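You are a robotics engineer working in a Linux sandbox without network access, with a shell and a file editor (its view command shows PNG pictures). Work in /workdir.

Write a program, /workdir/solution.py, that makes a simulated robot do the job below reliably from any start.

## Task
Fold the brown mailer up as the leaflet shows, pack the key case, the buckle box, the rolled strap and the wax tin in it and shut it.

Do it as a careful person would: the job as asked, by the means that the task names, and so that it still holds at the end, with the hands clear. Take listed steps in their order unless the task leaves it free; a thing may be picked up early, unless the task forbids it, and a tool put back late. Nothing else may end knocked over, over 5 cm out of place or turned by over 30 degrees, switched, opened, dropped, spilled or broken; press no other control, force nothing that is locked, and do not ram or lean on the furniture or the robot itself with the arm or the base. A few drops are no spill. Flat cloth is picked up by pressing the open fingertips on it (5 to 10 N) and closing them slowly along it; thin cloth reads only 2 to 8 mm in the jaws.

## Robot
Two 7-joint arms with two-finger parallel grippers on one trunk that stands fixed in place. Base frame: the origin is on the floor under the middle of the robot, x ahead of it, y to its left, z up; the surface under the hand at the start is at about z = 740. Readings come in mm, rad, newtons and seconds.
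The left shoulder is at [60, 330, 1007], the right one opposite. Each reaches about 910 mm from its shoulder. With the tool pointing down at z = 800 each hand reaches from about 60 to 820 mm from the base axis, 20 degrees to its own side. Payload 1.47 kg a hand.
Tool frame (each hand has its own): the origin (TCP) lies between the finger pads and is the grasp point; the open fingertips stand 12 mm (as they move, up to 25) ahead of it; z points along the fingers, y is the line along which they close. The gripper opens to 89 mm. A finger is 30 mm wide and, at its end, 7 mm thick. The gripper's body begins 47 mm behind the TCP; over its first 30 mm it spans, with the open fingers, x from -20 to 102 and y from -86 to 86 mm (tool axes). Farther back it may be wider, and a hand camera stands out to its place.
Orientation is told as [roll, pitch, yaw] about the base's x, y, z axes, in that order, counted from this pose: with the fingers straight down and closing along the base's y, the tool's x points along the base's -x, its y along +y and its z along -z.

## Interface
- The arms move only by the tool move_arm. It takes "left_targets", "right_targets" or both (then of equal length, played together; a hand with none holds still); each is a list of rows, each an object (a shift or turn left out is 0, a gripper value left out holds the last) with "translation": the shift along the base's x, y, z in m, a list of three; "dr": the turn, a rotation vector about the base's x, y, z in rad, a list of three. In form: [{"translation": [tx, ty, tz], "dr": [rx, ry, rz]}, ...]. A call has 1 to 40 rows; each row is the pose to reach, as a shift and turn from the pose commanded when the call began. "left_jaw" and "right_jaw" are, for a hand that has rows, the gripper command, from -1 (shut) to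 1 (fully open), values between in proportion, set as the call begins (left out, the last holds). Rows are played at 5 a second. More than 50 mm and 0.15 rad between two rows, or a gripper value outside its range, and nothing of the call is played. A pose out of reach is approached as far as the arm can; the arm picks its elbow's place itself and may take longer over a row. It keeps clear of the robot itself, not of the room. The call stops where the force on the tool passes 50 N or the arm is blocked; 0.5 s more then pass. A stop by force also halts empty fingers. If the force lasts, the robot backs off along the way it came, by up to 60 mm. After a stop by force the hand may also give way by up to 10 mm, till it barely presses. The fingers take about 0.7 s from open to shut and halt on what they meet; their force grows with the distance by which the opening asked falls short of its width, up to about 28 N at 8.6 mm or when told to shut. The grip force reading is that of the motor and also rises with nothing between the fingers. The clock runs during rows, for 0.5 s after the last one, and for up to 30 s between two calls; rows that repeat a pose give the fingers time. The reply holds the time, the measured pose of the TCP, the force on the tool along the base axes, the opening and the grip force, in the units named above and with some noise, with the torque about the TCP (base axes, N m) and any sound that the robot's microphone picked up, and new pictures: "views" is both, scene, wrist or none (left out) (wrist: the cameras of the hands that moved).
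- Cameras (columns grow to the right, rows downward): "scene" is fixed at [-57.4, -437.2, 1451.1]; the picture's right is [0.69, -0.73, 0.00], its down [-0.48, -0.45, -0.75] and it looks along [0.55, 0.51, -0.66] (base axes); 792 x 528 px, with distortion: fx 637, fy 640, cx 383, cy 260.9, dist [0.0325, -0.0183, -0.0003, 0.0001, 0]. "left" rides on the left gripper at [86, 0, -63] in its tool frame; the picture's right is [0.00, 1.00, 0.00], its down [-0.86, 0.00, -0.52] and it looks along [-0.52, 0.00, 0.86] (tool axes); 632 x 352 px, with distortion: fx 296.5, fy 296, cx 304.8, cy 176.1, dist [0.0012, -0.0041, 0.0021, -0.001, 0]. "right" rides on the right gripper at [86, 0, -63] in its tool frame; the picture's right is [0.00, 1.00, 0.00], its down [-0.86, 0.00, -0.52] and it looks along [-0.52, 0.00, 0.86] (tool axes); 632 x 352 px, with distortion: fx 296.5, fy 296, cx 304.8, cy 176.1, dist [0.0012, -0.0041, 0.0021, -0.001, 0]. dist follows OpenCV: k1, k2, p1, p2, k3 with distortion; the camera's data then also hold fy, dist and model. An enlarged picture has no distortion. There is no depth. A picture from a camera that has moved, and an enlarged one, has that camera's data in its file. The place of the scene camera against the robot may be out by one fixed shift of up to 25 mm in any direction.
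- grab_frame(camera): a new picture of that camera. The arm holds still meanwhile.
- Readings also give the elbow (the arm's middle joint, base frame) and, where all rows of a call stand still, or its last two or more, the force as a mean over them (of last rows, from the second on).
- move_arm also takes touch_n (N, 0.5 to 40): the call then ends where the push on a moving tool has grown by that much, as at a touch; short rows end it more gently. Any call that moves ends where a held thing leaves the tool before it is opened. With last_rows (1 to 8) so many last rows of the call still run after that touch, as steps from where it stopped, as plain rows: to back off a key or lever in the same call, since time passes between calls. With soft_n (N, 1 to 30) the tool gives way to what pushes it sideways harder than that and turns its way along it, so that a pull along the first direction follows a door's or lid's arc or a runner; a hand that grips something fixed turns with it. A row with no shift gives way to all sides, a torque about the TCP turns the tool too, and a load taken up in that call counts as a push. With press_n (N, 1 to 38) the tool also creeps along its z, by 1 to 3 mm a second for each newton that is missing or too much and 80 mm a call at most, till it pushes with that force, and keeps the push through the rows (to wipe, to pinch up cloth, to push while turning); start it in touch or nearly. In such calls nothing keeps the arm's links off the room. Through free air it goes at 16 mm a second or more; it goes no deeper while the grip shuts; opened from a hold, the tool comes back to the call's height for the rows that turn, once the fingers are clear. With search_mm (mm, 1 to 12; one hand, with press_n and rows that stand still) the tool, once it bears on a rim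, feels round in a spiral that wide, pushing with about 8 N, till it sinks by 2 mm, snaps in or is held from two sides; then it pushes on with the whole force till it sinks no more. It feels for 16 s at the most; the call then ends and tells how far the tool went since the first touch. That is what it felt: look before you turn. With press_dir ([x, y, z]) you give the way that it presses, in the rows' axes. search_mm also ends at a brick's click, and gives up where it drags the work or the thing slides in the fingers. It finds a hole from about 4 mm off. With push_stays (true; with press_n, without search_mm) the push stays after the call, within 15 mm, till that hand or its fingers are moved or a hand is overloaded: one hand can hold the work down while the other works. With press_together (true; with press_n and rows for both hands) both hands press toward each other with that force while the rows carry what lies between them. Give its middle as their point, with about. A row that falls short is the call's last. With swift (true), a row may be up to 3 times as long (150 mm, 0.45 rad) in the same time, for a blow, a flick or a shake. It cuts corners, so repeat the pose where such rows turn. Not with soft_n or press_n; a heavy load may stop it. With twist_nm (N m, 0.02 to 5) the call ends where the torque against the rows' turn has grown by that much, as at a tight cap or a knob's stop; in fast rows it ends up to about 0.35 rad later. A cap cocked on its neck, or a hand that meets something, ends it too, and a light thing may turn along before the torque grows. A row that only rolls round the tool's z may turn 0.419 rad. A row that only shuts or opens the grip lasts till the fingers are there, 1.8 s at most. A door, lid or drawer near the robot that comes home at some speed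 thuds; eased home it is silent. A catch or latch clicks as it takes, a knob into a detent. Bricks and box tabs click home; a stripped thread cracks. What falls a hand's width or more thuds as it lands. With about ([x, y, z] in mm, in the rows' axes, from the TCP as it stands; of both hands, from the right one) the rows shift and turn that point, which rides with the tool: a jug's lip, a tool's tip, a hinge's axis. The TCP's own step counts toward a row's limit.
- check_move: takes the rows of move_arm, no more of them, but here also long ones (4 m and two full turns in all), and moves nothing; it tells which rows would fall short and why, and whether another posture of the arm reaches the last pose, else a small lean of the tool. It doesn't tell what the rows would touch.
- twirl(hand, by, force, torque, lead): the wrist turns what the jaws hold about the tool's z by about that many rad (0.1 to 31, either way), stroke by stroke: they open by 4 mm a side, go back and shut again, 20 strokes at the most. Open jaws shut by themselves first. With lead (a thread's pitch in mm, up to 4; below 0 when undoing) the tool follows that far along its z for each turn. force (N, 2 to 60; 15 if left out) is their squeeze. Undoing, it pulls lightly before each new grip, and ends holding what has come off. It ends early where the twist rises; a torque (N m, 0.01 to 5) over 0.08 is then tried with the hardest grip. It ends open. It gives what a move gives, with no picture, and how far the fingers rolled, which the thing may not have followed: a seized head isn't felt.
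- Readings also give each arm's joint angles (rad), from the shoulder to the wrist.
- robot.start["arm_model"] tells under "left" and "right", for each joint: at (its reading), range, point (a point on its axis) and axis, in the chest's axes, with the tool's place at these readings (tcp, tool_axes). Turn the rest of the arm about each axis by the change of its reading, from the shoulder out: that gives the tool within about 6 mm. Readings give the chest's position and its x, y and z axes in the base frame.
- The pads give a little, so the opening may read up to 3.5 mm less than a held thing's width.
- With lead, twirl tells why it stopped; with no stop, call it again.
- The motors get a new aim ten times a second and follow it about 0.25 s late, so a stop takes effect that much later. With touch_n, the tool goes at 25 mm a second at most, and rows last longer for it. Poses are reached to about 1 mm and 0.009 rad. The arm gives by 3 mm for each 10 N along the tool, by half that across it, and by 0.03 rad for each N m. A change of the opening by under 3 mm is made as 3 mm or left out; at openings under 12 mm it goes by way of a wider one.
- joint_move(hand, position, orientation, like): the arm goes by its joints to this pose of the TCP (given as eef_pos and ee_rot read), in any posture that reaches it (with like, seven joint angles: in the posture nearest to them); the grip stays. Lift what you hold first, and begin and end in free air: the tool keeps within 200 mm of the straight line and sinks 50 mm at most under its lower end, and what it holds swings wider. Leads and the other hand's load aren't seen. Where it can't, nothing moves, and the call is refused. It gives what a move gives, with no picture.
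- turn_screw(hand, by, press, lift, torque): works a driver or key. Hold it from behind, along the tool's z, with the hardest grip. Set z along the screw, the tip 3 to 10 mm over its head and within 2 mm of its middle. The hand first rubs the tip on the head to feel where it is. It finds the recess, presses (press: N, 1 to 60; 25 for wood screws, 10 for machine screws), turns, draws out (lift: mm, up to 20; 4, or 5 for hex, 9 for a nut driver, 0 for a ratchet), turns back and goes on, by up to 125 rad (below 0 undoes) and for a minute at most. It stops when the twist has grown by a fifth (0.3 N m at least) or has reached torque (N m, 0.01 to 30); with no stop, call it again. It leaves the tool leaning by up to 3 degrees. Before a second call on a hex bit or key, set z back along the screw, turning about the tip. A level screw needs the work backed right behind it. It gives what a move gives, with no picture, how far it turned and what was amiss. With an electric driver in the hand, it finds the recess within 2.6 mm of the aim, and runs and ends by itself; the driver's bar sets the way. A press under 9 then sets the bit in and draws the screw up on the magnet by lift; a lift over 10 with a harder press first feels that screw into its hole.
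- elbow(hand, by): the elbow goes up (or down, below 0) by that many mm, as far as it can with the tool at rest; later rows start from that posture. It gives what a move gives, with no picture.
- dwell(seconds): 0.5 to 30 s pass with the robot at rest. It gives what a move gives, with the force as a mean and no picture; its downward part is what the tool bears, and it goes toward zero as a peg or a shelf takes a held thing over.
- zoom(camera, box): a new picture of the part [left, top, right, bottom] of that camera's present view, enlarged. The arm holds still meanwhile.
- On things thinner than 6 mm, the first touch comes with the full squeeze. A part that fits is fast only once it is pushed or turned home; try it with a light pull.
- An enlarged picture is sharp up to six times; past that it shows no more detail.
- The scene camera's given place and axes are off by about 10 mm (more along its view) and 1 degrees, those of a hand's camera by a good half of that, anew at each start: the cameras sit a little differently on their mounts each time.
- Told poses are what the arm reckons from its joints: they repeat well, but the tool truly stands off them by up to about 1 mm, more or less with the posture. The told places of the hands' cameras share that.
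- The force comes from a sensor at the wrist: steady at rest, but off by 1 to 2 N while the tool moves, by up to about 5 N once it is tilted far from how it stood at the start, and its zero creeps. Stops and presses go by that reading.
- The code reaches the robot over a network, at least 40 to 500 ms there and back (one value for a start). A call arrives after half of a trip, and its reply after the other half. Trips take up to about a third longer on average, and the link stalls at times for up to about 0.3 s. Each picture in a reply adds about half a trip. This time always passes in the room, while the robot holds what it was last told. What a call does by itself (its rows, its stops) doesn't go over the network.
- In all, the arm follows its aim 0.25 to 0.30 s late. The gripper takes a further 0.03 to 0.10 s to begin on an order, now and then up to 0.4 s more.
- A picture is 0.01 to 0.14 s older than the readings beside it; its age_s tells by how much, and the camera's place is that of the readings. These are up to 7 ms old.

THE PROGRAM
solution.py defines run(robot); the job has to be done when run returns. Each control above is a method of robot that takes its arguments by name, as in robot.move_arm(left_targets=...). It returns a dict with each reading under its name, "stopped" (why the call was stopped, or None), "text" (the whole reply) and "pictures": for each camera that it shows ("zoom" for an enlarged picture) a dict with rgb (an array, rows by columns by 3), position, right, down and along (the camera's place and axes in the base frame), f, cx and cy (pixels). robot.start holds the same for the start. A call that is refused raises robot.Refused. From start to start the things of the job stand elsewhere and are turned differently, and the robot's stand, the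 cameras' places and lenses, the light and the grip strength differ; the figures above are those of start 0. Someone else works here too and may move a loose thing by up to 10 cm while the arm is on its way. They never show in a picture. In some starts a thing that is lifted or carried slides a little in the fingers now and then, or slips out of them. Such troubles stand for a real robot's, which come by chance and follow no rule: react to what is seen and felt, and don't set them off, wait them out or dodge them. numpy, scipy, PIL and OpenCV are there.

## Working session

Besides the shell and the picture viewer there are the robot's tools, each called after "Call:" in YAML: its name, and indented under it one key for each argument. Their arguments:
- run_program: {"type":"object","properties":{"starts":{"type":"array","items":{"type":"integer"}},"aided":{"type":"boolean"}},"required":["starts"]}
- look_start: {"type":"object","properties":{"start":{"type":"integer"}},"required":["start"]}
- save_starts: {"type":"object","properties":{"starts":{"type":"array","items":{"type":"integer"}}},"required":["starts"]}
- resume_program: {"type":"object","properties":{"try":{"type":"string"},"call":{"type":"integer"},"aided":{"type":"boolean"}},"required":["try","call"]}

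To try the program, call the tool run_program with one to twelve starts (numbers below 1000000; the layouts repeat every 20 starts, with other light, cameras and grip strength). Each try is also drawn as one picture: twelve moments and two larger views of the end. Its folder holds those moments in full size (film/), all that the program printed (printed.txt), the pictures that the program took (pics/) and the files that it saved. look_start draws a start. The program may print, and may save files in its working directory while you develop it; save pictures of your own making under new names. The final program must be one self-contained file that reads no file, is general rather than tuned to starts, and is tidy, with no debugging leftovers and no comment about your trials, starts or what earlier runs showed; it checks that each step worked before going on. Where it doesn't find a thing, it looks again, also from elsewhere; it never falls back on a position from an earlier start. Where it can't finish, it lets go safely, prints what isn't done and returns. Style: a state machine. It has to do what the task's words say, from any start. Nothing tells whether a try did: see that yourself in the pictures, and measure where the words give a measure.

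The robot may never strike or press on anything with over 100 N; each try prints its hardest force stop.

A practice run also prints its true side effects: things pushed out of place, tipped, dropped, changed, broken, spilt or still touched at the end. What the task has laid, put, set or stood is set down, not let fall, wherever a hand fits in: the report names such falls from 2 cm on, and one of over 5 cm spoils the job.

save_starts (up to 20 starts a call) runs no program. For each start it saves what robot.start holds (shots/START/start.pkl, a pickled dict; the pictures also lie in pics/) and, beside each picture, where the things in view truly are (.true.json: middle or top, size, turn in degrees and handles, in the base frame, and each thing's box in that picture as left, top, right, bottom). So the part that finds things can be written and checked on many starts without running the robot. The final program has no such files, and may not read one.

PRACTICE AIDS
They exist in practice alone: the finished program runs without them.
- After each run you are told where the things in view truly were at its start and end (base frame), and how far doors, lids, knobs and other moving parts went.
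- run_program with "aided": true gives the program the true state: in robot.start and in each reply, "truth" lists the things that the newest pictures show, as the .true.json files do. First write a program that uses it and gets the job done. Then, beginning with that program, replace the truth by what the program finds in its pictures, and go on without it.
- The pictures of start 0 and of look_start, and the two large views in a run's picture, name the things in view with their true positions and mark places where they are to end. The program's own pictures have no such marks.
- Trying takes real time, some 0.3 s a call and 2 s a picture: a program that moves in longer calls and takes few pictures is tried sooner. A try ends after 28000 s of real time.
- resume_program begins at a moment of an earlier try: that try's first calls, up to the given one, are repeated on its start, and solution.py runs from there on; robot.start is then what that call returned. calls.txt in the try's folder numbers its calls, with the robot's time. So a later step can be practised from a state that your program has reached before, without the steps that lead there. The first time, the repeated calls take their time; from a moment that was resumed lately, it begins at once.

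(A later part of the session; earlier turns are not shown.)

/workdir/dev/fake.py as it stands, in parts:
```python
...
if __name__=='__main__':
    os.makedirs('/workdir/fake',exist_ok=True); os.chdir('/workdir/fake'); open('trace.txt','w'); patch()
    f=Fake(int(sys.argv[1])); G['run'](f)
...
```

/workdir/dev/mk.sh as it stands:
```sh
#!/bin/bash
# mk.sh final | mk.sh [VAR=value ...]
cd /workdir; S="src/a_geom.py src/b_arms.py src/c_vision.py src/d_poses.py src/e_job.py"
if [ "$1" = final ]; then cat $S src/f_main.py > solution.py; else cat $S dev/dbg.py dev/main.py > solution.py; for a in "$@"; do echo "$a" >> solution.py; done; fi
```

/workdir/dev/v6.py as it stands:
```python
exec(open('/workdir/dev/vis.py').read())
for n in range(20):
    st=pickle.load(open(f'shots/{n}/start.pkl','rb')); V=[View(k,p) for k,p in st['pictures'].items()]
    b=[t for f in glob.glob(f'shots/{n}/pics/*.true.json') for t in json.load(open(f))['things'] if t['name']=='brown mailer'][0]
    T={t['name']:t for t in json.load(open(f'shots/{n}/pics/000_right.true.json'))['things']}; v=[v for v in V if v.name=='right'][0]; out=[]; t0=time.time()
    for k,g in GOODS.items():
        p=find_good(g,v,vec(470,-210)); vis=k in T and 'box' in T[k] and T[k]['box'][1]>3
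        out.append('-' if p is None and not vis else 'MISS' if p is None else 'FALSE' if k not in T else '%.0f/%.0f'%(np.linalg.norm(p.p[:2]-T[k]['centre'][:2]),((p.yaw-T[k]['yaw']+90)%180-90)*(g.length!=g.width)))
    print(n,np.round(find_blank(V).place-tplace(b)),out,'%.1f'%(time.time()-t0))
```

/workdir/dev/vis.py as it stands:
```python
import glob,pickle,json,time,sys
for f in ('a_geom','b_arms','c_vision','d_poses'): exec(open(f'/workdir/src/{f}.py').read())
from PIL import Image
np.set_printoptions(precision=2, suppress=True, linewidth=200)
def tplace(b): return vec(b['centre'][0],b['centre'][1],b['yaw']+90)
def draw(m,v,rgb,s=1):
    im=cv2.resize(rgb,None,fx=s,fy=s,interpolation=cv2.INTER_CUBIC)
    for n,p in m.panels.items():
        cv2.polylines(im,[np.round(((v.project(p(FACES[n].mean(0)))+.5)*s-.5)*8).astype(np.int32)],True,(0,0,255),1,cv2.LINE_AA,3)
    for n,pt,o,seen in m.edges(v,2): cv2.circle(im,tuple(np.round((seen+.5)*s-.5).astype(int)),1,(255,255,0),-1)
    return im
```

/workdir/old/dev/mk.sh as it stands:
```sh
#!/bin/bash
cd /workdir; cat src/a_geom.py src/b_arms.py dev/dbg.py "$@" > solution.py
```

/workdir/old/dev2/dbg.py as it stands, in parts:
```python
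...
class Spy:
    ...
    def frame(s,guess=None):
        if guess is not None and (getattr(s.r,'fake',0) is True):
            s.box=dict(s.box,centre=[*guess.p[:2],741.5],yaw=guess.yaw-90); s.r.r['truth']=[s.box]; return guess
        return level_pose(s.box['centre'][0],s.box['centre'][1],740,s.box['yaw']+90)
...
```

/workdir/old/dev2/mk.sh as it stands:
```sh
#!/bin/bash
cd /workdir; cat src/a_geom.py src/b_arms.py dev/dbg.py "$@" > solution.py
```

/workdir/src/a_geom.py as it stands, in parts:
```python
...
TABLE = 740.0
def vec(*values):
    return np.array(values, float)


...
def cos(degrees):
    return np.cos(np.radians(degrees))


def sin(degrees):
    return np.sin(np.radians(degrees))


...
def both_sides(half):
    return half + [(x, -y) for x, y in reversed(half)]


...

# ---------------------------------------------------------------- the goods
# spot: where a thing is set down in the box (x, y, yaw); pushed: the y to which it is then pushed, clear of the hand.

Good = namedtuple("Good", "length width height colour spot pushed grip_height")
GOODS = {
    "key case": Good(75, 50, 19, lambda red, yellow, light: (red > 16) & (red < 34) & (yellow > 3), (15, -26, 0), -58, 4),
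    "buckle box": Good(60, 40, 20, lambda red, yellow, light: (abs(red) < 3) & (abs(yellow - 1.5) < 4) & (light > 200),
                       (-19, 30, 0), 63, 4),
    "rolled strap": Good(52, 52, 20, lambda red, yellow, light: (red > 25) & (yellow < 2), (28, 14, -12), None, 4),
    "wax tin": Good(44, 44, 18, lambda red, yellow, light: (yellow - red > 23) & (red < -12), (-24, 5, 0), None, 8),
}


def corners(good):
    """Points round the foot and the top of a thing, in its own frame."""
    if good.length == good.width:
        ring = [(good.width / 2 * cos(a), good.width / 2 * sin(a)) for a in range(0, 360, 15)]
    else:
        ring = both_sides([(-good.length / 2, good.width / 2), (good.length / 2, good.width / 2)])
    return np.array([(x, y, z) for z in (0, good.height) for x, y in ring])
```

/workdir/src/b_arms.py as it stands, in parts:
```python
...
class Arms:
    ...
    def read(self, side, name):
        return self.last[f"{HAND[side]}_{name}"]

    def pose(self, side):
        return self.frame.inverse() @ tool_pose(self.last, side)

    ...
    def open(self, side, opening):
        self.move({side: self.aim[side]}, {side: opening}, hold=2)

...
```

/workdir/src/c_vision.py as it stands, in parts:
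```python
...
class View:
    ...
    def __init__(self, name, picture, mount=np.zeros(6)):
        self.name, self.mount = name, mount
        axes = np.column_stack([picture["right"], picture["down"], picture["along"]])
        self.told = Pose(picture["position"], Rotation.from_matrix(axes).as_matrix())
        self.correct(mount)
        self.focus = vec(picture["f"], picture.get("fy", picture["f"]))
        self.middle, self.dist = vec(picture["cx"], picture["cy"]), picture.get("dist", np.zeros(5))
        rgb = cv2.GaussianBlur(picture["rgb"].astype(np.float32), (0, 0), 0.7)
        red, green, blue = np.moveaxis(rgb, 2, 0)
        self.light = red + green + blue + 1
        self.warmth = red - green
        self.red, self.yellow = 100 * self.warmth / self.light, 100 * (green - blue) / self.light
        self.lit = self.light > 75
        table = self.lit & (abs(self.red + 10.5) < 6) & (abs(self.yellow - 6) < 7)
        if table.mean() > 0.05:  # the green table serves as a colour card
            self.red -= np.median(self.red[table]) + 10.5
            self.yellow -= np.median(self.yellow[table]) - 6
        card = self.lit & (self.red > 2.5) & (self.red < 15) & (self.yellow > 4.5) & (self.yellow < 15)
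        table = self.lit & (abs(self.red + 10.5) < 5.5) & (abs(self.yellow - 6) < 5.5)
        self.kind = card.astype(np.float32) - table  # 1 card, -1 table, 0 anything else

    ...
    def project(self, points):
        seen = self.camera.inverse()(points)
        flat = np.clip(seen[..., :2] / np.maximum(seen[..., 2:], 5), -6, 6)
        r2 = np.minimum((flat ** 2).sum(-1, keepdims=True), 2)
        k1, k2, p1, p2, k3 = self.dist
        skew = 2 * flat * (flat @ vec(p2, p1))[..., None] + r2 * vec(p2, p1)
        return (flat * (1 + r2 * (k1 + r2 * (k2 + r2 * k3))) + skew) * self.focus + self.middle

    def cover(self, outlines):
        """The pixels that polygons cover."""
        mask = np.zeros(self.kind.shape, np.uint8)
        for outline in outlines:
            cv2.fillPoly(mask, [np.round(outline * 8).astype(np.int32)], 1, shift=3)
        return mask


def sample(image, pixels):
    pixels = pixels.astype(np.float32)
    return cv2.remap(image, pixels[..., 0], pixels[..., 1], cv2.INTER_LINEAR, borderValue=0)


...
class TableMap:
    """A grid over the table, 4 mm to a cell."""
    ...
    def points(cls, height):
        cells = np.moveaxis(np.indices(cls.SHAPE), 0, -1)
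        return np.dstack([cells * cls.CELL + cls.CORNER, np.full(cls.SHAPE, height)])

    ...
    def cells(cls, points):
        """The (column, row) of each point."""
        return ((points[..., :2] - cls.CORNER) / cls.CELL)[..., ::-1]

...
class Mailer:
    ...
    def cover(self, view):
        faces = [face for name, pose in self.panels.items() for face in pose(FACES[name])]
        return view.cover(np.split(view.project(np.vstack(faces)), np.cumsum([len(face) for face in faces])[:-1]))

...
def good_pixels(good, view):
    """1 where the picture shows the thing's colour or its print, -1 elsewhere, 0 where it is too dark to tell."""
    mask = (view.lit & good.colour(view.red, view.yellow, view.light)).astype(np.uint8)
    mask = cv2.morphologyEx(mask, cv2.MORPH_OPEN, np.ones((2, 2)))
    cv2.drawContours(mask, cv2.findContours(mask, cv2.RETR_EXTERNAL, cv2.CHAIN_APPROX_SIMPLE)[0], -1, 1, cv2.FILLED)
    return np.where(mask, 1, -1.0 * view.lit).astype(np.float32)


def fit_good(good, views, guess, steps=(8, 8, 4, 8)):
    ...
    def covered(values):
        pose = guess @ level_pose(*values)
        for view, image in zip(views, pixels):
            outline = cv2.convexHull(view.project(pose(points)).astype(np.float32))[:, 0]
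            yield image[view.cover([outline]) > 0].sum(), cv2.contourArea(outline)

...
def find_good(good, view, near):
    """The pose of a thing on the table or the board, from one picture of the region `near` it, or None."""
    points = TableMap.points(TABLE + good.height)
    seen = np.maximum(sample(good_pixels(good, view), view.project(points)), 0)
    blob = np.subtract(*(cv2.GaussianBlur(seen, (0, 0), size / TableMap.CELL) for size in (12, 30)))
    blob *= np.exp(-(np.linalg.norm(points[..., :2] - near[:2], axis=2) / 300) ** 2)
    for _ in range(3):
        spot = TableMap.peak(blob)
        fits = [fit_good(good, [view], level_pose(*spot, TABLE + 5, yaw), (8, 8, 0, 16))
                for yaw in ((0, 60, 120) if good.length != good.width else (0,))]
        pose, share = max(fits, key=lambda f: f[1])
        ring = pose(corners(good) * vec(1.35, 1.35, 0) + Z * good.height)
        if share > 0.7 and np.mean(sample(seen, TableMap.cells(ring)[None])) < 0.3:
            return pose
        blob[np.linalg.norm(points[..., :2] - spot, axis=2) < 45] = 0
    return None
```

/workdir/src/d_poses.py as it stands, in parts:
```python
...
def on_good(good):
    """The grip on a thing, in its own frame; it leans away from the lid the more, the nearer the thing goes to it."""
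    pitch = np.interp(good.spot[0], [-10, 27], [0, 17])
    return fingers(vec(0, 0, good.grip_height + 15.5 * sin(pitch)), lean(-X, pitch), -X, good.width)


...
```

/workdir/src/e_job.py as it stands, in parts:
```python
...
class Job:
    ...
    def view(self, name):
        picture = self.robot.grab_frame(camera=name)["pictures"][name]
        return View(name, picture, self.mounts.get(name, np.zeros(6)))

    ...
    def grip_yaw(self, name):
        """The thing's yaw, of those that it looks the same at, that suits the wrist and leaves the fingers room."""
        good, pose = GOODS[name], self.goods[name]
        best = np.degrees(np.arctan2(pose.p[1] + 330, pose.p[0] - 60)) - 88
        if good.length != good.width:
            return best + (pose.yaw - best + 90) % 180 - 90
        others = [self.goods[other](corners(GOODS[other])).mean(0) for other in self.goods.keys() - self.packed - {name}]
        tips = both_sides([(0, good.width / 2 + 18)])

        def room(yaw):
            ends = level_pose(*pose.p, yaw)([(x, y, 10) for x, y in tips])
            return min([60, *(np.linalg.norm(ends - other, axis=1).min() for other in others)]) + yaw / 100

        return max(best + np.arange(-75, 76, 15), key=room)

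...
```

View /workdir/pics/v.png

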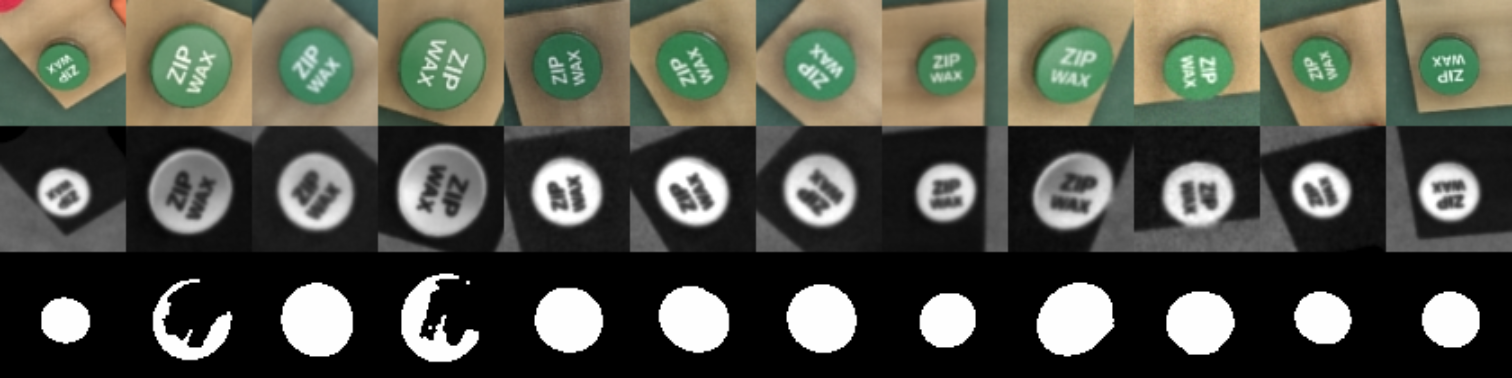

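```bash
cd /workdir; python3 - <<'E'
s=open('src/a_geom.py').read()
i=s.index('# ---------------------------------------------------------------- the goods')
s=s[:i]+'''# ---------------------------------------------------------------- the goods
# coloured: the height from which a thing has its colour; spot: where it is set down in the box (x, y, yaw);
# pushed: the y to which it is then pushed, where the open hand would not fit; grip: the fingertips' height.

Good = namedtuple("Good", "length width height coloured spot pushed grip colour")
GOODS = {
    "key case": Good(75, 50, 19, 0, (15, -26, 0), -58, 4, lambda v: (v.red > 16) & (v.red < 34) & (v.yellow > 3)),
    "buckle box": Good(60, 40, 20, 0, (-19, 30, 0), 63, 4,
                       lambda v: (abs(v.red) < 3) & (abs(v.yellow - 1.5) < 4) & (v.light > 0.8)),
    "rolled strap": Good(52, 52, 20, 0, (28, 14, -12), None, 4, lambda v: (v.red > 25) & (v.yellow < 2)),
    "wax tin": Good(44, 44, 18, 12, (-24, 5, 0), None, 8,
                    lambda v: (v.yellow > 2) & ((v.yellow - v.red > 23) & (v.red < -12) | (v.red * v.light < -16))),
}


def corners(good):
    """Points round the coloured part of a thing, in its own frame."""
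    if good.length == good.width:
        ring = [(good.width / 2 * cos(a), good.width / 2 * sin(a)) for a in range(0, 360, 15)]
    else:
        ring = both_sides([(-good.length / 2, good.width / 2), (good.length / 2, good.width / 2)])
    return np.array([(x, y, z) for z in (good.coloured, good.height) for x, y in ring])
'''
open('src/a_geom.py','w').write(s)
s=open('src/c_vision.py').read()
a=s.index("        self.light = red + green"); b=s.index("        card = self.lit")
s=s[:a]+'''        total, self.warmth = red + green + blue + 1, red - green
        self.red, self.yellow, self.light = 100 * self.warmth / total, 100 * (green - blue) / total, total / 260
        self.lit = total > 75
        table = self.lit & (abs(self.red + 10.5) < 6) & (abs(self.yellow - 6) < 7)
        if table.mean() > 0.05:  # the green table serves as a colour card
            self.red -= np.median(self.red[table]) + 10.5
            self.yellow -= np.median(self.yellow[table]) - 6
            self.light /= np.median(self.light[table])
'''+s[b:]
a=s.index("    mask = (view.lit & good.colour"); b=s.index("    return np.where(mask, 1")
s=s[:a]+'''    mask = cv2.morphologyEx((view.lit & good.colour(view)).astype(np.uint8), cv2.MORPH_OPEN, np.ones((3, 3)))
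    for outline in cv2.findContours(mask, cv2.RETR_EXTERNAL, cv2.CHAIN_APPROX_SIMPLE)[0]:
        cv2.fillConvexPoly(mask, cv2.convexHull(outline), 1)
'''+s[b:]
s=s.replace("image[view.cover([outline]) > 0].sum(), cv2.contourArea(outline)","image[view.cover([outline]) > 0].sum(), cv2.contourArea(outline) + 1")
s=s.replace('''        ring = pose(corners(good) * vec(1.35, 1.35, 0) + Z * good.height)
        if share > 0.7 and np.mean(sample(seen, TableMap.cells(ring)[None])) < 0.3:
''','''        ring = view.project(pose(corners(good) * vec(1.5, 1.5, 1)))
        if share > 0.6 and np.mean(sample(pixels, ring[None])) < -0.4:
''')
s=s.replace('''    points = TableMap.points(TABLE + good.height)
    seen = np.maximum(sample(good_pixels(good, view), view.project(points)), 0)
''','''    points, pixels = TableMap.points(TABLE + good.height), good_pixels(good, view)
    seen = np.maximum(sample(pixels, view.project(points)), 0)
''')
open('src/c_vision.py','w').write(s)
E
sed -i 's/good.grip_height/good.grip/' src/d_poses.py; python3 dev/v6.py
```

```text
0 [ 2. -2. -0.] ['5/-2', '5/0', '5/0', '8/0'] 2.3
1 [-4.  0. -0.] ['9/1', '7/2', '4/0', '6/0'] 2.5
2 [ 1. -5.  0.] ['5/2', '3/0', '5/0', '-'] 2.6
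3 [-8.  2.  1.] ['6/0', '7/1', '5/0', '4/0'] 2.7
4 [ 1.  2. -0.] ['-', '-', '4/-0', '4/-0'] 3.2
5 [10.  2.  0.] ['-', '-', '6/0', '2/0'] 3.1
6 [-2.  2.  0.] ['7/1', '6/-1', '7/-0', '5/-0'] 2.7
7 [  6. -11.   0.] ['7/-1', '7/-1', '9/-0', '7/-0'] 2.4
8 [-2. -0. -0.] ['-', '-', '-', '-'] 2.8
9 [1. 2. 1.] ['9/-3', '10/-1', '6/-0', '7/-0'] 2.6
10 [ 5. -5.  0.] ['4/-2', '5/-4', '6/0', '5/0'] 2.4
11 [-2. -2.  0.] ['4/-1', '6/0', '8/-0', '7/-0'] 2.4
12 [-5.  2.  1.] ['-', '-', '-', '-'] 2.8
13 [ 1. -7. -0.] ['3/1', '7/1', '9/-0', '9/-0'] 2.7
14 [-7. -2.  0.] ['2/2', '3/0', '2/-0', '3/-0'] 2.4
15 [ 6.  5. -0.] ['6/-2', '6/-2', '5/-0', '5/-0'] 2.2
16 [ 2. -1.  0.] ['9/2', '7/0', '8/0', '9/0'] 2.1
17 [ -6. -14.   0.] ['9/0', '8/0', '7/0', '10/0'] 2.3
18 [ 1.  3. -0.] ['4/0', '-', '-', '4/-0'] 2.3
19 [-3.  3.  1.] ['10/-3', '6/2', '5/-0', '10/-0'] 2.5
```

```bash
cd /workdir; dev/mk.sh; sed -i "s#os.makedirs('/workdir/fake',exist_ok=True); os.chdir('/workdir/fake')#d='/workdir/fake/'+sys.argv[1]; os.makedirs(d,exist_ok=True); os.chdir(d)#" dev/fake.py; export OMP_NUM_THREADS=1 OPENBLAS_NUM_THREADS=1; time (echo 15 1 19 9 5 0 4 12 | tr ' ' '\n' | xargs -P2 -I{} sh -c 'python3 dev/fake.py {} > fake/out{}.txt 2>&1'); for n in 15 1 19 9 5 0 4 12; do echo "# $n"; cat fake/out$n.txt | cut -c1-200; grep -h reach fake/$n/trace.txt | head -3; done
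```

```text
# 15
end check the box call 390 t 863 shorts [(263, 'pack the buckle box')]
left min [-0.8, -0.9, -0.6, 1.4, -0.7, -0.0, -1.6] max [0.7, 0.7, 1.3, 3.1, 1.7, 1.5, 2.1]
right min [-0.1, -0.6, -1.2, 0.8, -0.8, -0.4, -3.1] max [1.9, 1.2, 0.5, 2.9, 1.4, 1.7, 2.6]
263 t603 L[0 0 0]w0 R[0 0 0]w16   right arm out of reach 9
# 1
end check the box call 390 t 855 shorts []
left min [-0.8, -0.8, -0.6, 1.2, -0.7, -0.1, -1.8] max [0.7, 0.9, 1.3, 3.1, 1.7, 1.5, 2.1]
right min [-0.5, -0.0, -1.2, 0.8, -0.7, -0.4, -2.9] max [1.9, 1.2, 0.7, 2.5, 1.4, 1.7, 2.6]
# 19
end check the box call 390 t 861 shorts []
left min [-0.8, -0.8, -0.6, 1.4, -0.7, -0.1, -1.8] max [0.7, 0.7, 1.3, 3.1, 1.7, 1.5, 2.1]
right min [-0.6, -0.2, -1.2, 0.8, -0.7, -0.4, -2.9] max [1.9, 1.2, 0.8, 2.6, 1.4, 1.7, 2.6]
# 9
end check the box call 390 t 862 shorts []
left min [-0.8, -1.1, -0.6, 1.4, -0.7, -0.0, -1.8] max [0.7, 0.7, 1.3, 3.1, 1.7, 1.5, 2.1]
right min [-0.2, -0.5, -1.2, 0.8, -0.9, -0.4, -3.0] max [1.9, 1.2, 0.5, 2.8, 1.4, 1.7, 2.6]
# 5
end check the box call 390 t 857 shorts []
left min [-0.8, -0.9, -0.6, 1.4, -0.7, -0.0, -1.8] max [0.7, 0.7, 1.3, 3.1, 1.7, 1.5, 2.1]
right min [-0.3, -0.6, -1.2, 0.8, -0.7, -0.4, -3.0] max [1.9, 1.2, 0.7, 2.9, 1.4, 1.7, 2.6]
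# 0
end check the box call 390 t 856 shorts []
left min [-0.8, -0.8, -0.6, 1.3, -0.8, -0.1, -1.8] max [0.8, 0.7, 1.3, 3.1, 1.7, 1.5, 2.1]
right min [-0.6, -0.5, -1.3, 0.8, -0.7, -0.4, -2.9] max [1.9, 1.2, 0.7, 2.9, 1.4, 1.7, 2.6]
# 4
end check the box call 390 t 856 shorts [(272, 'pack the buckle box')]
left min [-0.8, -0.9, -0.6, 1.4, -0.7, -0.0, -1.8] max [0.7, 0.7, 1.3, 3.1, 1.7, 1.5, 2.1]
right min [-0.1, -0.8, -1.2, 0.8, -0.9, -0.4, -3.1] max [1.9, 1.2, 0.4, 3.1, 1.4, 1.7, 2.6]
272 t612 L[0 0 0]w0 R[0 0 0]w40   right arm out of reach row 11 by 7 q=[1.04, 0.17, -0.56, 2.29, 0.13, 0.71, -3.05]
# 12
[330] fold the wings in: the mailer is not as expected
end check the box call 404 t 884 shorts []
left min [-0.8, -0.9, -0.6, 1.4, -0.7, -0.1, -1.7] max [0.7, 0.7, 1.3, 3.1, 1.7, 1.5, 2.1]
right min [-0.3, -0.5, -1.3, 0.8, -0.6, -0.4, -3.0] max [1.9, 1.2, 0.7, 2.8, 1.4, 1.7, 2.6]
real	2m26.070s
user	4m38.178s
sys	0m2.791s
```

```bash
cd /workdir; sed -i 's/pose.p\[0\] - 60)) - 88/pose.p[0] - 60)) - 112/' src/e_job.py; dev/mk.sh GUIDE=True GIVEUP=2
```

```text
(no output)
```

Call:
run_program:
  starts: [31,24,39,35]
  aided: true

```text
start 31: the program ran to its end; ended at 538 s after 248 calls; force stops 0; side effects: mailer front is still touched; mailer flap is still touched; picture: runs/056_start31/film.png
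truly, at the start (base frame, mm): brown mailer middle [425.0, 232.0, 741.0], turned -107.0 degrees; key case middle [456.0, -230.0, 758.0], turned 82.0 degrees; brown mailer inside top [428.0, 231.0, 743.0], turned -107.0 degrees; buckle box middle [547.0, -245.0, 759.0], turned 82.0 degrees; rolled strap middle [560.0, -149.0, 759.0], turned 82.0 degrees; wax tin middle [470.0, -130.0, 758.0], turned 82.0 degrees; brown mailer right back ear middle [476.0, 81.0, 741.0], turned to 0.0 degrees (shut 90.0, open 0.0); brown mailer right outer wall middle [384.0, 103.0, 741.0], turned to 0.0 degrees (shut 90.0, open 0.0); brown mailer right wall top middle [374.0, 70.0, 741.0], turned to 0.0 degrees (shut 90.0, open 0.0); brown mailer back wall middle [516.0, 203.0, 741.0], turned to -0.0 degrees (shut 90.0, open 0.0); brown mailer right inner wall middle [363.0, 37.0, 741.0], turned to 0.0 degrees (shut 90.0, open 0.0); brown mailer right lid wing middle [572.0, 65.0, 741.0], turned to 0.0 degrees (shut 90.0, open 0.0); brown mailer right front ear middle [296.0, 138.0, 741.0], turned to -0.0 degrees (shut 90.0, open 0.0); brown mailer front wall middle [334.0, 261.0, 741.0], turned to 0.0 degrees (shut 90.0, open 0.0); brown mailer lid middle [605.0, 175.0, 741.0], turned to -0.0 degrees (shut 90.0, open 0.0); spares board middle [513.0, -195.0, 744.0], turned 82.0 degrees
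truly, at the end (base frame, mm): brown mailer middle [496.0, 218.0, 741.0], turned -73.0 degrees; key case middle [456.0, -230.0, 758.0], turned 82.0 degrees; brown mailer inside top [500.0, 219.0, 743.0], turned -73.0 degrees; buckle box middle [547.0, -245.0, 759.0], turned 82.0 degrees; rolled strap middle [560.0, -149.0, 759.0], turned 82.0 degrees; wax tin middle [470.0, -130.0, 758.0], turned 82.0 degrees; brown mailer right front ear middle [492.0, 107.0, 772.0], turned to 78.8 degrees (shut 90.0, open 0.0); brown mailer front wall middle [434.0, 200.0, 773.0], turned to 90.0 degrees (shut 90.0, open 0.0); brown mailer right inner wall middle [554.0, 23.0, 743.0], turned to 0.4 degrees (shut 90.0, open 0.0); brown mailer right back ear middle [566.0, 125.0, 774.0], turned to 69.7 degrees (shut 90.0, open 0.0); brown mailer right outer wall middle [534.0, 89.0, 742.0], turned to 0.7 degrees (shut 90.0, open 0.0); brown mailer right wall top middle [544.0, 56.0, 742.0], turned to -0.4 degrees (shut 90.0, open 0.0); brown mailer back wall middle [560.0, 238.0, 773.0], turned to 84.1 degrees (shut 90.0, open 0.0); brown mailer lid middle [566.0, 239.0, 867.0], turned to 3.5 degrees (shut 90.0, open 0.0); brown mailer left inner wall middle [468.0, 311.0, 774.0], turned to 95.4 degrees (shut 90.0, open 0.0); brown mailer right lid wing middle [599.0, 129.0, 868.0], turned to 0.0 degrees (shut 90.0, open 0.0)
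truly, parts that move: brown mailer right back ear turns from 90 (shut) to 0 (open) degrees: 0 at the start, 0 to 135.2 on the way, 69.7 at the end; brown mailer right outer wall turns from 90 (shut) to 0 (open) degrees: 0 at the start, 0 to 1.3 on the way, 0.7 at the end; brown mailer right wall top turns from 90 (shut) to 0 (open) degrees: 0 at the start, -0.7 to 0.2 on the way, -0.4 at the end; brown mailer back wall turns from 90 (shut) to 0 (open) degrees: -0 at the start, -0 to 93 on the way, 84.1 at the end; brown mailer right inner wall turns from 90 (shut) to 0 (open) degrees: 0 at the start, 0 to 0.7 on the way, 0.4 at the end; brown mailer right lid wing turns from 90 (shut) to 0 (open) degrees: 0 at the start, 0 to 0 on the way, 0 at the end; brown mailer right front ear turns from 90 (shut) to 0 (open) degrees: -0 at the start, -35.4 to 140.1 on the way, 78.8 at the end; brown mailer front wall turns from 90 (shut) to 0 (open) degrees: 0 at the start, 0 to 150.2 on the way, 90 at the end
[52] raise the back wall: the finger slipped off the edge
[248] lift the right side: the finger slipped off the edge
end recover call 248 t 538 shorts []

start 24: the program ran to its end; ended at 160 s after 77 calls; force stops 0; side effects: mailer is still touched; mailer left dust is still touched; picture: runs/056_start24/film.png
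truly, at the start (base frame, mm): brown mailer middle [400.0, 254.0, 741.0], turned -88.0 degrees; key case middle [279.0, -162.0, 758.0], turned 13.0 degrees; brown mailer inside top [404.0, 254.0, 743.0], turned -88.0 degrees; buckle box middle [298.0, -252.0, 759.0], turned 13.0 degrees; rolled strap middle [392.0, -230.0, 759.0], turned 13.0 degrees; wax tin middle [377.0, -139.0, 758.0], turned 13.0 degrees; spares board middle [333.0, -203.0, 744.0], turned 13.0 degrees; brown mailer right outer wall middle [405.0, 119.0, 741.0], turned to 0.0 degrees (shut 90.0, open 0.0); brown mailer back wall middle [496.0, 257.0, 741.0], turned to -0.0 degrees (shut 90.0, open 0.0); brown mailer right back ear middle [499.0, 129.0, 741.0], turned to 0.0 degrees (shut 90.0, open 0.0); brown mailer right wall top middle [406.0, 84.0, 741.0], turned to 0.0 degrees (shut 90.0, open 0.0); brown mailer front wall middle [305.0, 251.0, 741.0], turned to 0.0 degrees (shut 90.0, open 0.0); brown mailer right front ear middle [311.0, 122.0, 741.0], turned to -0.0 degrees (shut 90.0, open 0.0); brown mailer right inner wall middle [407.0, 50.0, 741.0], turned to 0.0 degrees (shut 90.0, open 0.0); brown mailer lid middle [590.0, 260.0, 741.0], turned to 0.0 degrees (shut 90.0, open 0.0); brown mailer right lid wing middle [595.0, 145.0, 741.0], turned to 0.0 degrees (shut 90.0, open 0.0)
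truly, at the end (base frame, mm): brown mailer middle [418.0, 178.0, 741.0], turned -71.0 degrees; key case middle [279.0, -162.0, 758.0], turned 13.0 degrees; brown mailer inside top [422.0, 180.0, 743.0], turned -71.0 degrees; buckle box middle [298.0, -252.0, 759.0], turned 13.0 degrees; rolled strap middle [392.0, -230.0, 759.0], turned 13.0 degrees; wax tin middle [377.0, -139.0, 758.0], turned 13.0 degrees; brown mailer left lid wing middle [515.0, 333.0, 837.0], turned to 5.8 degrees (shut 90.0, open 0.0); brown mailer front wall middle [328.0, 148.0, 742.0], turned to 0.2 degrees (shut 90.0, open 0.0); brown mailer tuck flap middle [593.0, 237.0, 915.0], turned to -0.0 degrees (shut 90.0, open 0.0); brown mailer lid middle [554.0, 224.0, 835.0], turned to 25.7 degrees (shut 90.0, open 0.0); brown mailer back wall middle [503.0, 207.0, 761.0], turned to 36.9 degrees (shut 90.0, open 0.0); brown mailer right front ear middle [370.0, 26.0, 742.0], turned to 0.0 degrees (shut 90.0, open 0.0); brown mailer left back ear middle [461.0, 328.0, 760.0], turned to -0.0 degrees (shut 90.0, open 0.0); brown mailer right outer wall middle [461.0, 50.0, 742.0], turned to 0.0 degrees (shut 90.0, open 0.0); brown mailer left front ear middle [288.0, 270.0, 742.0], turned to 0.0 degrees (shut 90.0, open 0.0); brown mailer left outer wall middle [375.0, 306.0, 742.0], turned to 0.0 degrees (shut 90.0, open 0.0)
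truly, parts that move: brown mailer right outer wall turns from 90 (shut) to 0 (open) degrees: 0 at the start, 0 to 0 on the way, 0 at the end; brown mailer back wall turns from 90 (shut) to 0 (open) degrees: -0 at the start, -0 to 36.9 on the way, 36.9 at the end; brown mailer right back ear turns from 90 (shut) to 0 (open) degrees: 0 at the start, 0 to 0 on the way, 0 at the end; brown mailer right wall top turns from 90 (shut) to 0 (open) degrees: 0 at the start, 0 to 0 on the way, 0 at the end; brown mailer front wall turns from 90 (shut) to 0 (open) degrees: 0 at the start, 0 to 0.2 on the way, 0.2 at the end; brown mailer right front ear turns from 90 (shut) to 0 (open) degrees: -0 at the start, -0 to -0 on the way, 0 at the end; brown mailer right inner wall turns from 90 (shut) to 0 (open) degrees: 0 at the start, 0 to 0 on the way, 0 at the end; brown mailer lid turns from 90 (shut) to 0 (open) degrees: 0 at the start, 0 to 25.8 on the way, 25.7 at the end
[51] raise the back wall: the finger slipped off the edge
[77] raise the back wall: the finger slipped off the edge
end recover call 77 t 160 shorts []

start 39: the program ran to its end; ended at 150 s after 79 calls; force stops 0; side effects: mailer is still touched; mailer left dust is still touched; picture: runs/056_start39/film.png
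truly, at the start (base frame, mm): brown mailer middle [550.0, 254.0, 741.0], turned -84.0 degrees; key case middle [623.0, -220.0, 758.0], turned -127.0 degrees; brown mailer inside top [554.0, 254.0, 743.0], turned -84.0 degrees; buckle box middle [550.0, -163.0, 759.0], turned -127.0 degrees; rolled strap middle [492.0, -241.0, 759.0], turned -127.0 degrees; wax tin middle [562.0, -301.0, 758.0], turned -127.0 degrees; brown mailer front wall middle [455.0, 244.0, 741.0], turned to 0.0 degrees (shut 90.0, open 0.0); brown mailer right front ear middle [470.0, 116.0, 741.0], turned to -0.0 degrees (shut 90.0, open 0.0); brown mailer right outer wall middle [564.0, 120.0, 741.0], turned to 0.0 degrees (shut 90.0, open 0.0); spares board middle [555.0, -223.0, 744.0], turned -127.0 degrees; brown mailer right wall top middle [568.0, 85.0, 741.0], turned to 0.0 degrees (shut 90.0, open 0.0); brown mailer back wall middle [645.0, 264.0, 741.0], turned to -0.0 degrees (shut 90.0, open 0.0); brown mailer right inner wall middle [571.0, 51.0, 741.0], turned to 0.0 degrees (shut 90.0, open 0.0); brown mailer right back ear middle [657.0, 136.0, 741.0], turned to 0.0 degrees (shut 90.0, open 0.0); brown mailer left front ear middle [442.0, 372.0, 741.0], turned to -0.0 degrees (shut 90.0, open 0.0); brown mailer left outer wall middle [535.0, 388.0, 741.0], turned to 0.0 degrees (shut 90.0, open 0.0)
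truly, at the end (base frame, mm): brown mailer middle [467.0, 198.0, 741.0], turned -71.0 degrees; key case middle [623.0, -220.0, 758.0], turned -127.0 degrees; brown mailer inside top [470.0, 200.0, 743.0], turned -71.0 degrees; buckle box middle [550.0, -163.0, 759.0], turned -127.0 degrees; rolled strap middle [492.0, -241.0, 759.0], turned -127.0 degrees; wax tin middle [562.0, -301.0, 758.0], turned -127.0 degrees; brown mailer front wall middle [377.0, 167.0, 742.0], turned to 0.2 degrees (shut 90.0, open 0.0); brown mailer left lid wing middle [563.0, 355.0, 831.0], turned to 7.0 degrees (shut 90.0, open 0.0); brown mailer tuck flap middle [637.0, 259.0, 911.0], turned to -0.0 degrees (shut 90.0, open 0.0); brown mailer lid middle [603.0, 247.0, 828.0], turned to 38.1 degrees (shut 90.0, open 0.0); brown mailer back wall middle [553.0, 229.0, 756.0], turned to 28.2 degrees (shut 90.0, open 0.0); brown mailer right front ear middle [421.0, 46.0, 742.0], turned to 0.1 degrees (shut 90.0, open 0.0); brown mailer right outer wall middle [512.0, 71.0, 742.0], turned to 0.0 degrees (shut 90.0, open 0.0); brown mailer left back ear middle [509.0, 350.0, 756.0], turned to 0.1 degrees (shut 90.0, open 0.0); brown mailer left outer wall middle [422.0, 326.0, 742.0], turned to 0.0 degrees (shut 90.0, open 0.0); brown mailer right wall top middle [523.0, 38.0, 742.0], turned to -0.0 degrees (shut 90.0, open 0.0)
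truly, parts that move: brown mailer front wall turns from 90 (shut) to 0 (open) degrees: 0 at the start, 0 to 0.2 on the way, 0.2 at the end; brown mailer right front ear turns from 90 (shut) to 0 (open) degrees: -0 at the start, -0 to 0.1 on the way, 0.1 at the end; brown mailer right outer wall turns from 90 (shut) to 0 (open) degrees: 0 at the start, 0 to 0 on the way, 0 at the end; brown mailer right wall top turns from 90 (shut) to 0 (open) degrees: 0 at the start, 0 to 0 on the way, -0 at the end; brown mailer back wall turns from 90 (shut) to 0 (open) degrees: -0 at the start, -0 to 28.2 on the way, 28.2 at the end; brown mailer right inner wall turns from 90 (shut) to 0 (open) degrees: 0 at the start, 0 to 0 on the way, -0 at the end; brown mailer right back ear turns from 90 (shut) to 0 (open) degrees: 0 at the start, 0 to 0.1 on the way, 0.1 at the end; brown mailer left front ear turns from 90 (shut) to 0 (open) degrees: -0 at the start, -0 to -0 on the way, 0 at the end
[52] raise the back wall: the finger slipped off the edge
[79] raise the back wall: the finger slipped off the edge
end recover call 79 t 150 shorts []

start 35: the program ran to its end; ended at 584 s after 245 calls; force stops 0; side effects: mailer front is still touched; mailer flap is still touched; picture: runs/056_start35/film.png
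truly, at the start (base frame, mm): brown mailer middle [317.0, 176.0, 741.0], turned -93.0 degrees; key case middle [453.0, -264.0, 758.0], turned -162.0 degrees; brown mailer inside top [321.0, 176.0, 743.0], turned -93.0 degrees; buckle box middle [427.0, -176.0, 759.0], turned -162.0 degrees; rolled strap middle [335.0, -205.0, 759.0], turned -162.0 degrees; wax tin middle [357.0, -294.0, 758.0], turned -162.0 degrees; brown mailer right lid wing middle [501.0, 50.0, 741.0], turned to 0.0 degrees (shut 90.0, open 0.0); brown mailer right back ear middle [403.0, 42.0, 741.0], turned to 0.0 degrees (shut 90.0, open 0.0); brown mailer back wall middle [413.0, 171.0, 741.0], turned to -0.0 degrees (shut 90.0, open 0.0); brown mailer lid middle [506.0, 165.0, 741.0], turned to -0.0 degrees (shut 90.0, open 0.0); brown mailer right outer wall middle [309.0, 41.0, 741.0], turned to 0.0 degrees (shut 90.0, open 0.0); brown mailer tuck flap middle [596.0, 160.0, 741.0], turned to -0.0 degrees (shut 90.0, open 0.0); brown mailer right wall top middle [307.0, 7.0, 741.0], turned to 0.0 degrees (shut 90.0, open 0.0); brown mailer right inner wall middle [305.0, -28.0, 741.0], turned to 0.0 degrees (shut 90.0, open 0.0); brown mailer left lid wing middle [514.0, 280.0, 741.0], turned to 0.0 degrees (shut 90.0, open 0.0); brown mailer left back ear middle [419.0, 299.0, 741.0], turned to 0.0 degrees (shut 90.0, open 0.0)
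truly, at the end (base frame, mm): brown mailer middle [500.0, 215.0, 741.0], turned -75.0 degrees; key case middle [453.0, -264.0, 758.0], turned -162.0 degrees; brown mailer inside top [504.0, 216.0, 743.0], turned -75.0 degrees; buckle box middle [427.0, -176.0, 759.0], turned -162.0 degrees; rolled strap middle [335.0, -205.0, 759.0], turned -162.0 degrees; wax tin middle [357.0, -294.0, 758.0], turned -162.0 degrees; brown mailer right front ear middle [493.0, 104.0, 772.0], turned to 79.1 degrees (shut 90.0, open 0.0); brown mailer front wall middle [438.0, 198.0, 773.0], turned to 89.9 degrees (shut 90.0, open 0.0); brown mailer right inner wall middle [554.0, 18.0, 742.0], turned to 0.3 degrees (shut 90.0, open 0.0); brown mailer right back ear middle [567.0, 120.0, 774.0], turned to 70.2 degrees (shut 90.0, open 0.0); brown mailer right outer wall middle [536.0, 85.0, 742.0], turned to 0.5 degrees (shut 90.0, open 0.0); brown mailer right wall top middle [545.0, 51.0, 742.0], turned to -0.4 degrees (shut 90.0, open 0.0); brown mailer back wall middle [564.0, 233.0, 773.0], turned to 84.5 degrees (shut 90.0, open 0.0); brown mailer lid middle [566.0, 233.0, 867.0], turned to 6.3 degrees (shut 90.0, open 0.0); brown mailer right lid wing middle [597.0, 122.0, 868.0], turned to 0.0 degrees (shut 90.0, open 0.0); brown mailer left wall top middle [473.0, 312.0, 805.0], turned to 86.2 degrees (shut 90.0, open 0.0)
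truly, parts that move: brown mailer right lid wing turns from 90 (shut) to 0 (open) degrees: 0 at the start, 0 to 0 on the way, 0 at the end; brown mailer right back ear turns from 90 (shut) to 0 (open) degrees: 0 at the start, -0.7 to 135.2 on the way, 70.2 at the end; brown mailer back wall turns from 90 (shut) to 0 (open) degrees: -0 at the start, -0 to 99.8 on the way, 84.5 at the end; brown mailer lid turns from 90 (shut) to 0 (open) degrees: -0 at the start, -0 to 17.9 on the way, 6.3 at the end; brown mailer right outer wall turns from 90 (shut) to 0 (open) degrees: 0 at the start, 0 to 1.1 on the way, 0.5 at the end; brown mailer tuck flap turns from 90 (shut) to 0 (open) degrees: -0 at the start, -0 to -0 on the way, -0 at the end; brown mailer right wall top turns from 90 (shut) to 0 (open) degrees: 0 at the start, -0.7 to 0 on the way, -0.4 at the end; brown mailer right inner wall turns from 90 (shut) to 0 (open) degrees: 0 at the start, 0 to 0.8 on the way, 0.3 at the end
39 raise the back wall    look [433.3 203.8  18. ] misfit 0.111 0.2s err [38.3 12.8  2. ]  GUIDED the mailer is not as expected
[166] lift the left side: the finger slipped off the edge
[245] lift the right side: the finger slipped off the edge
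end recover call 245 t 584 shorts []
```

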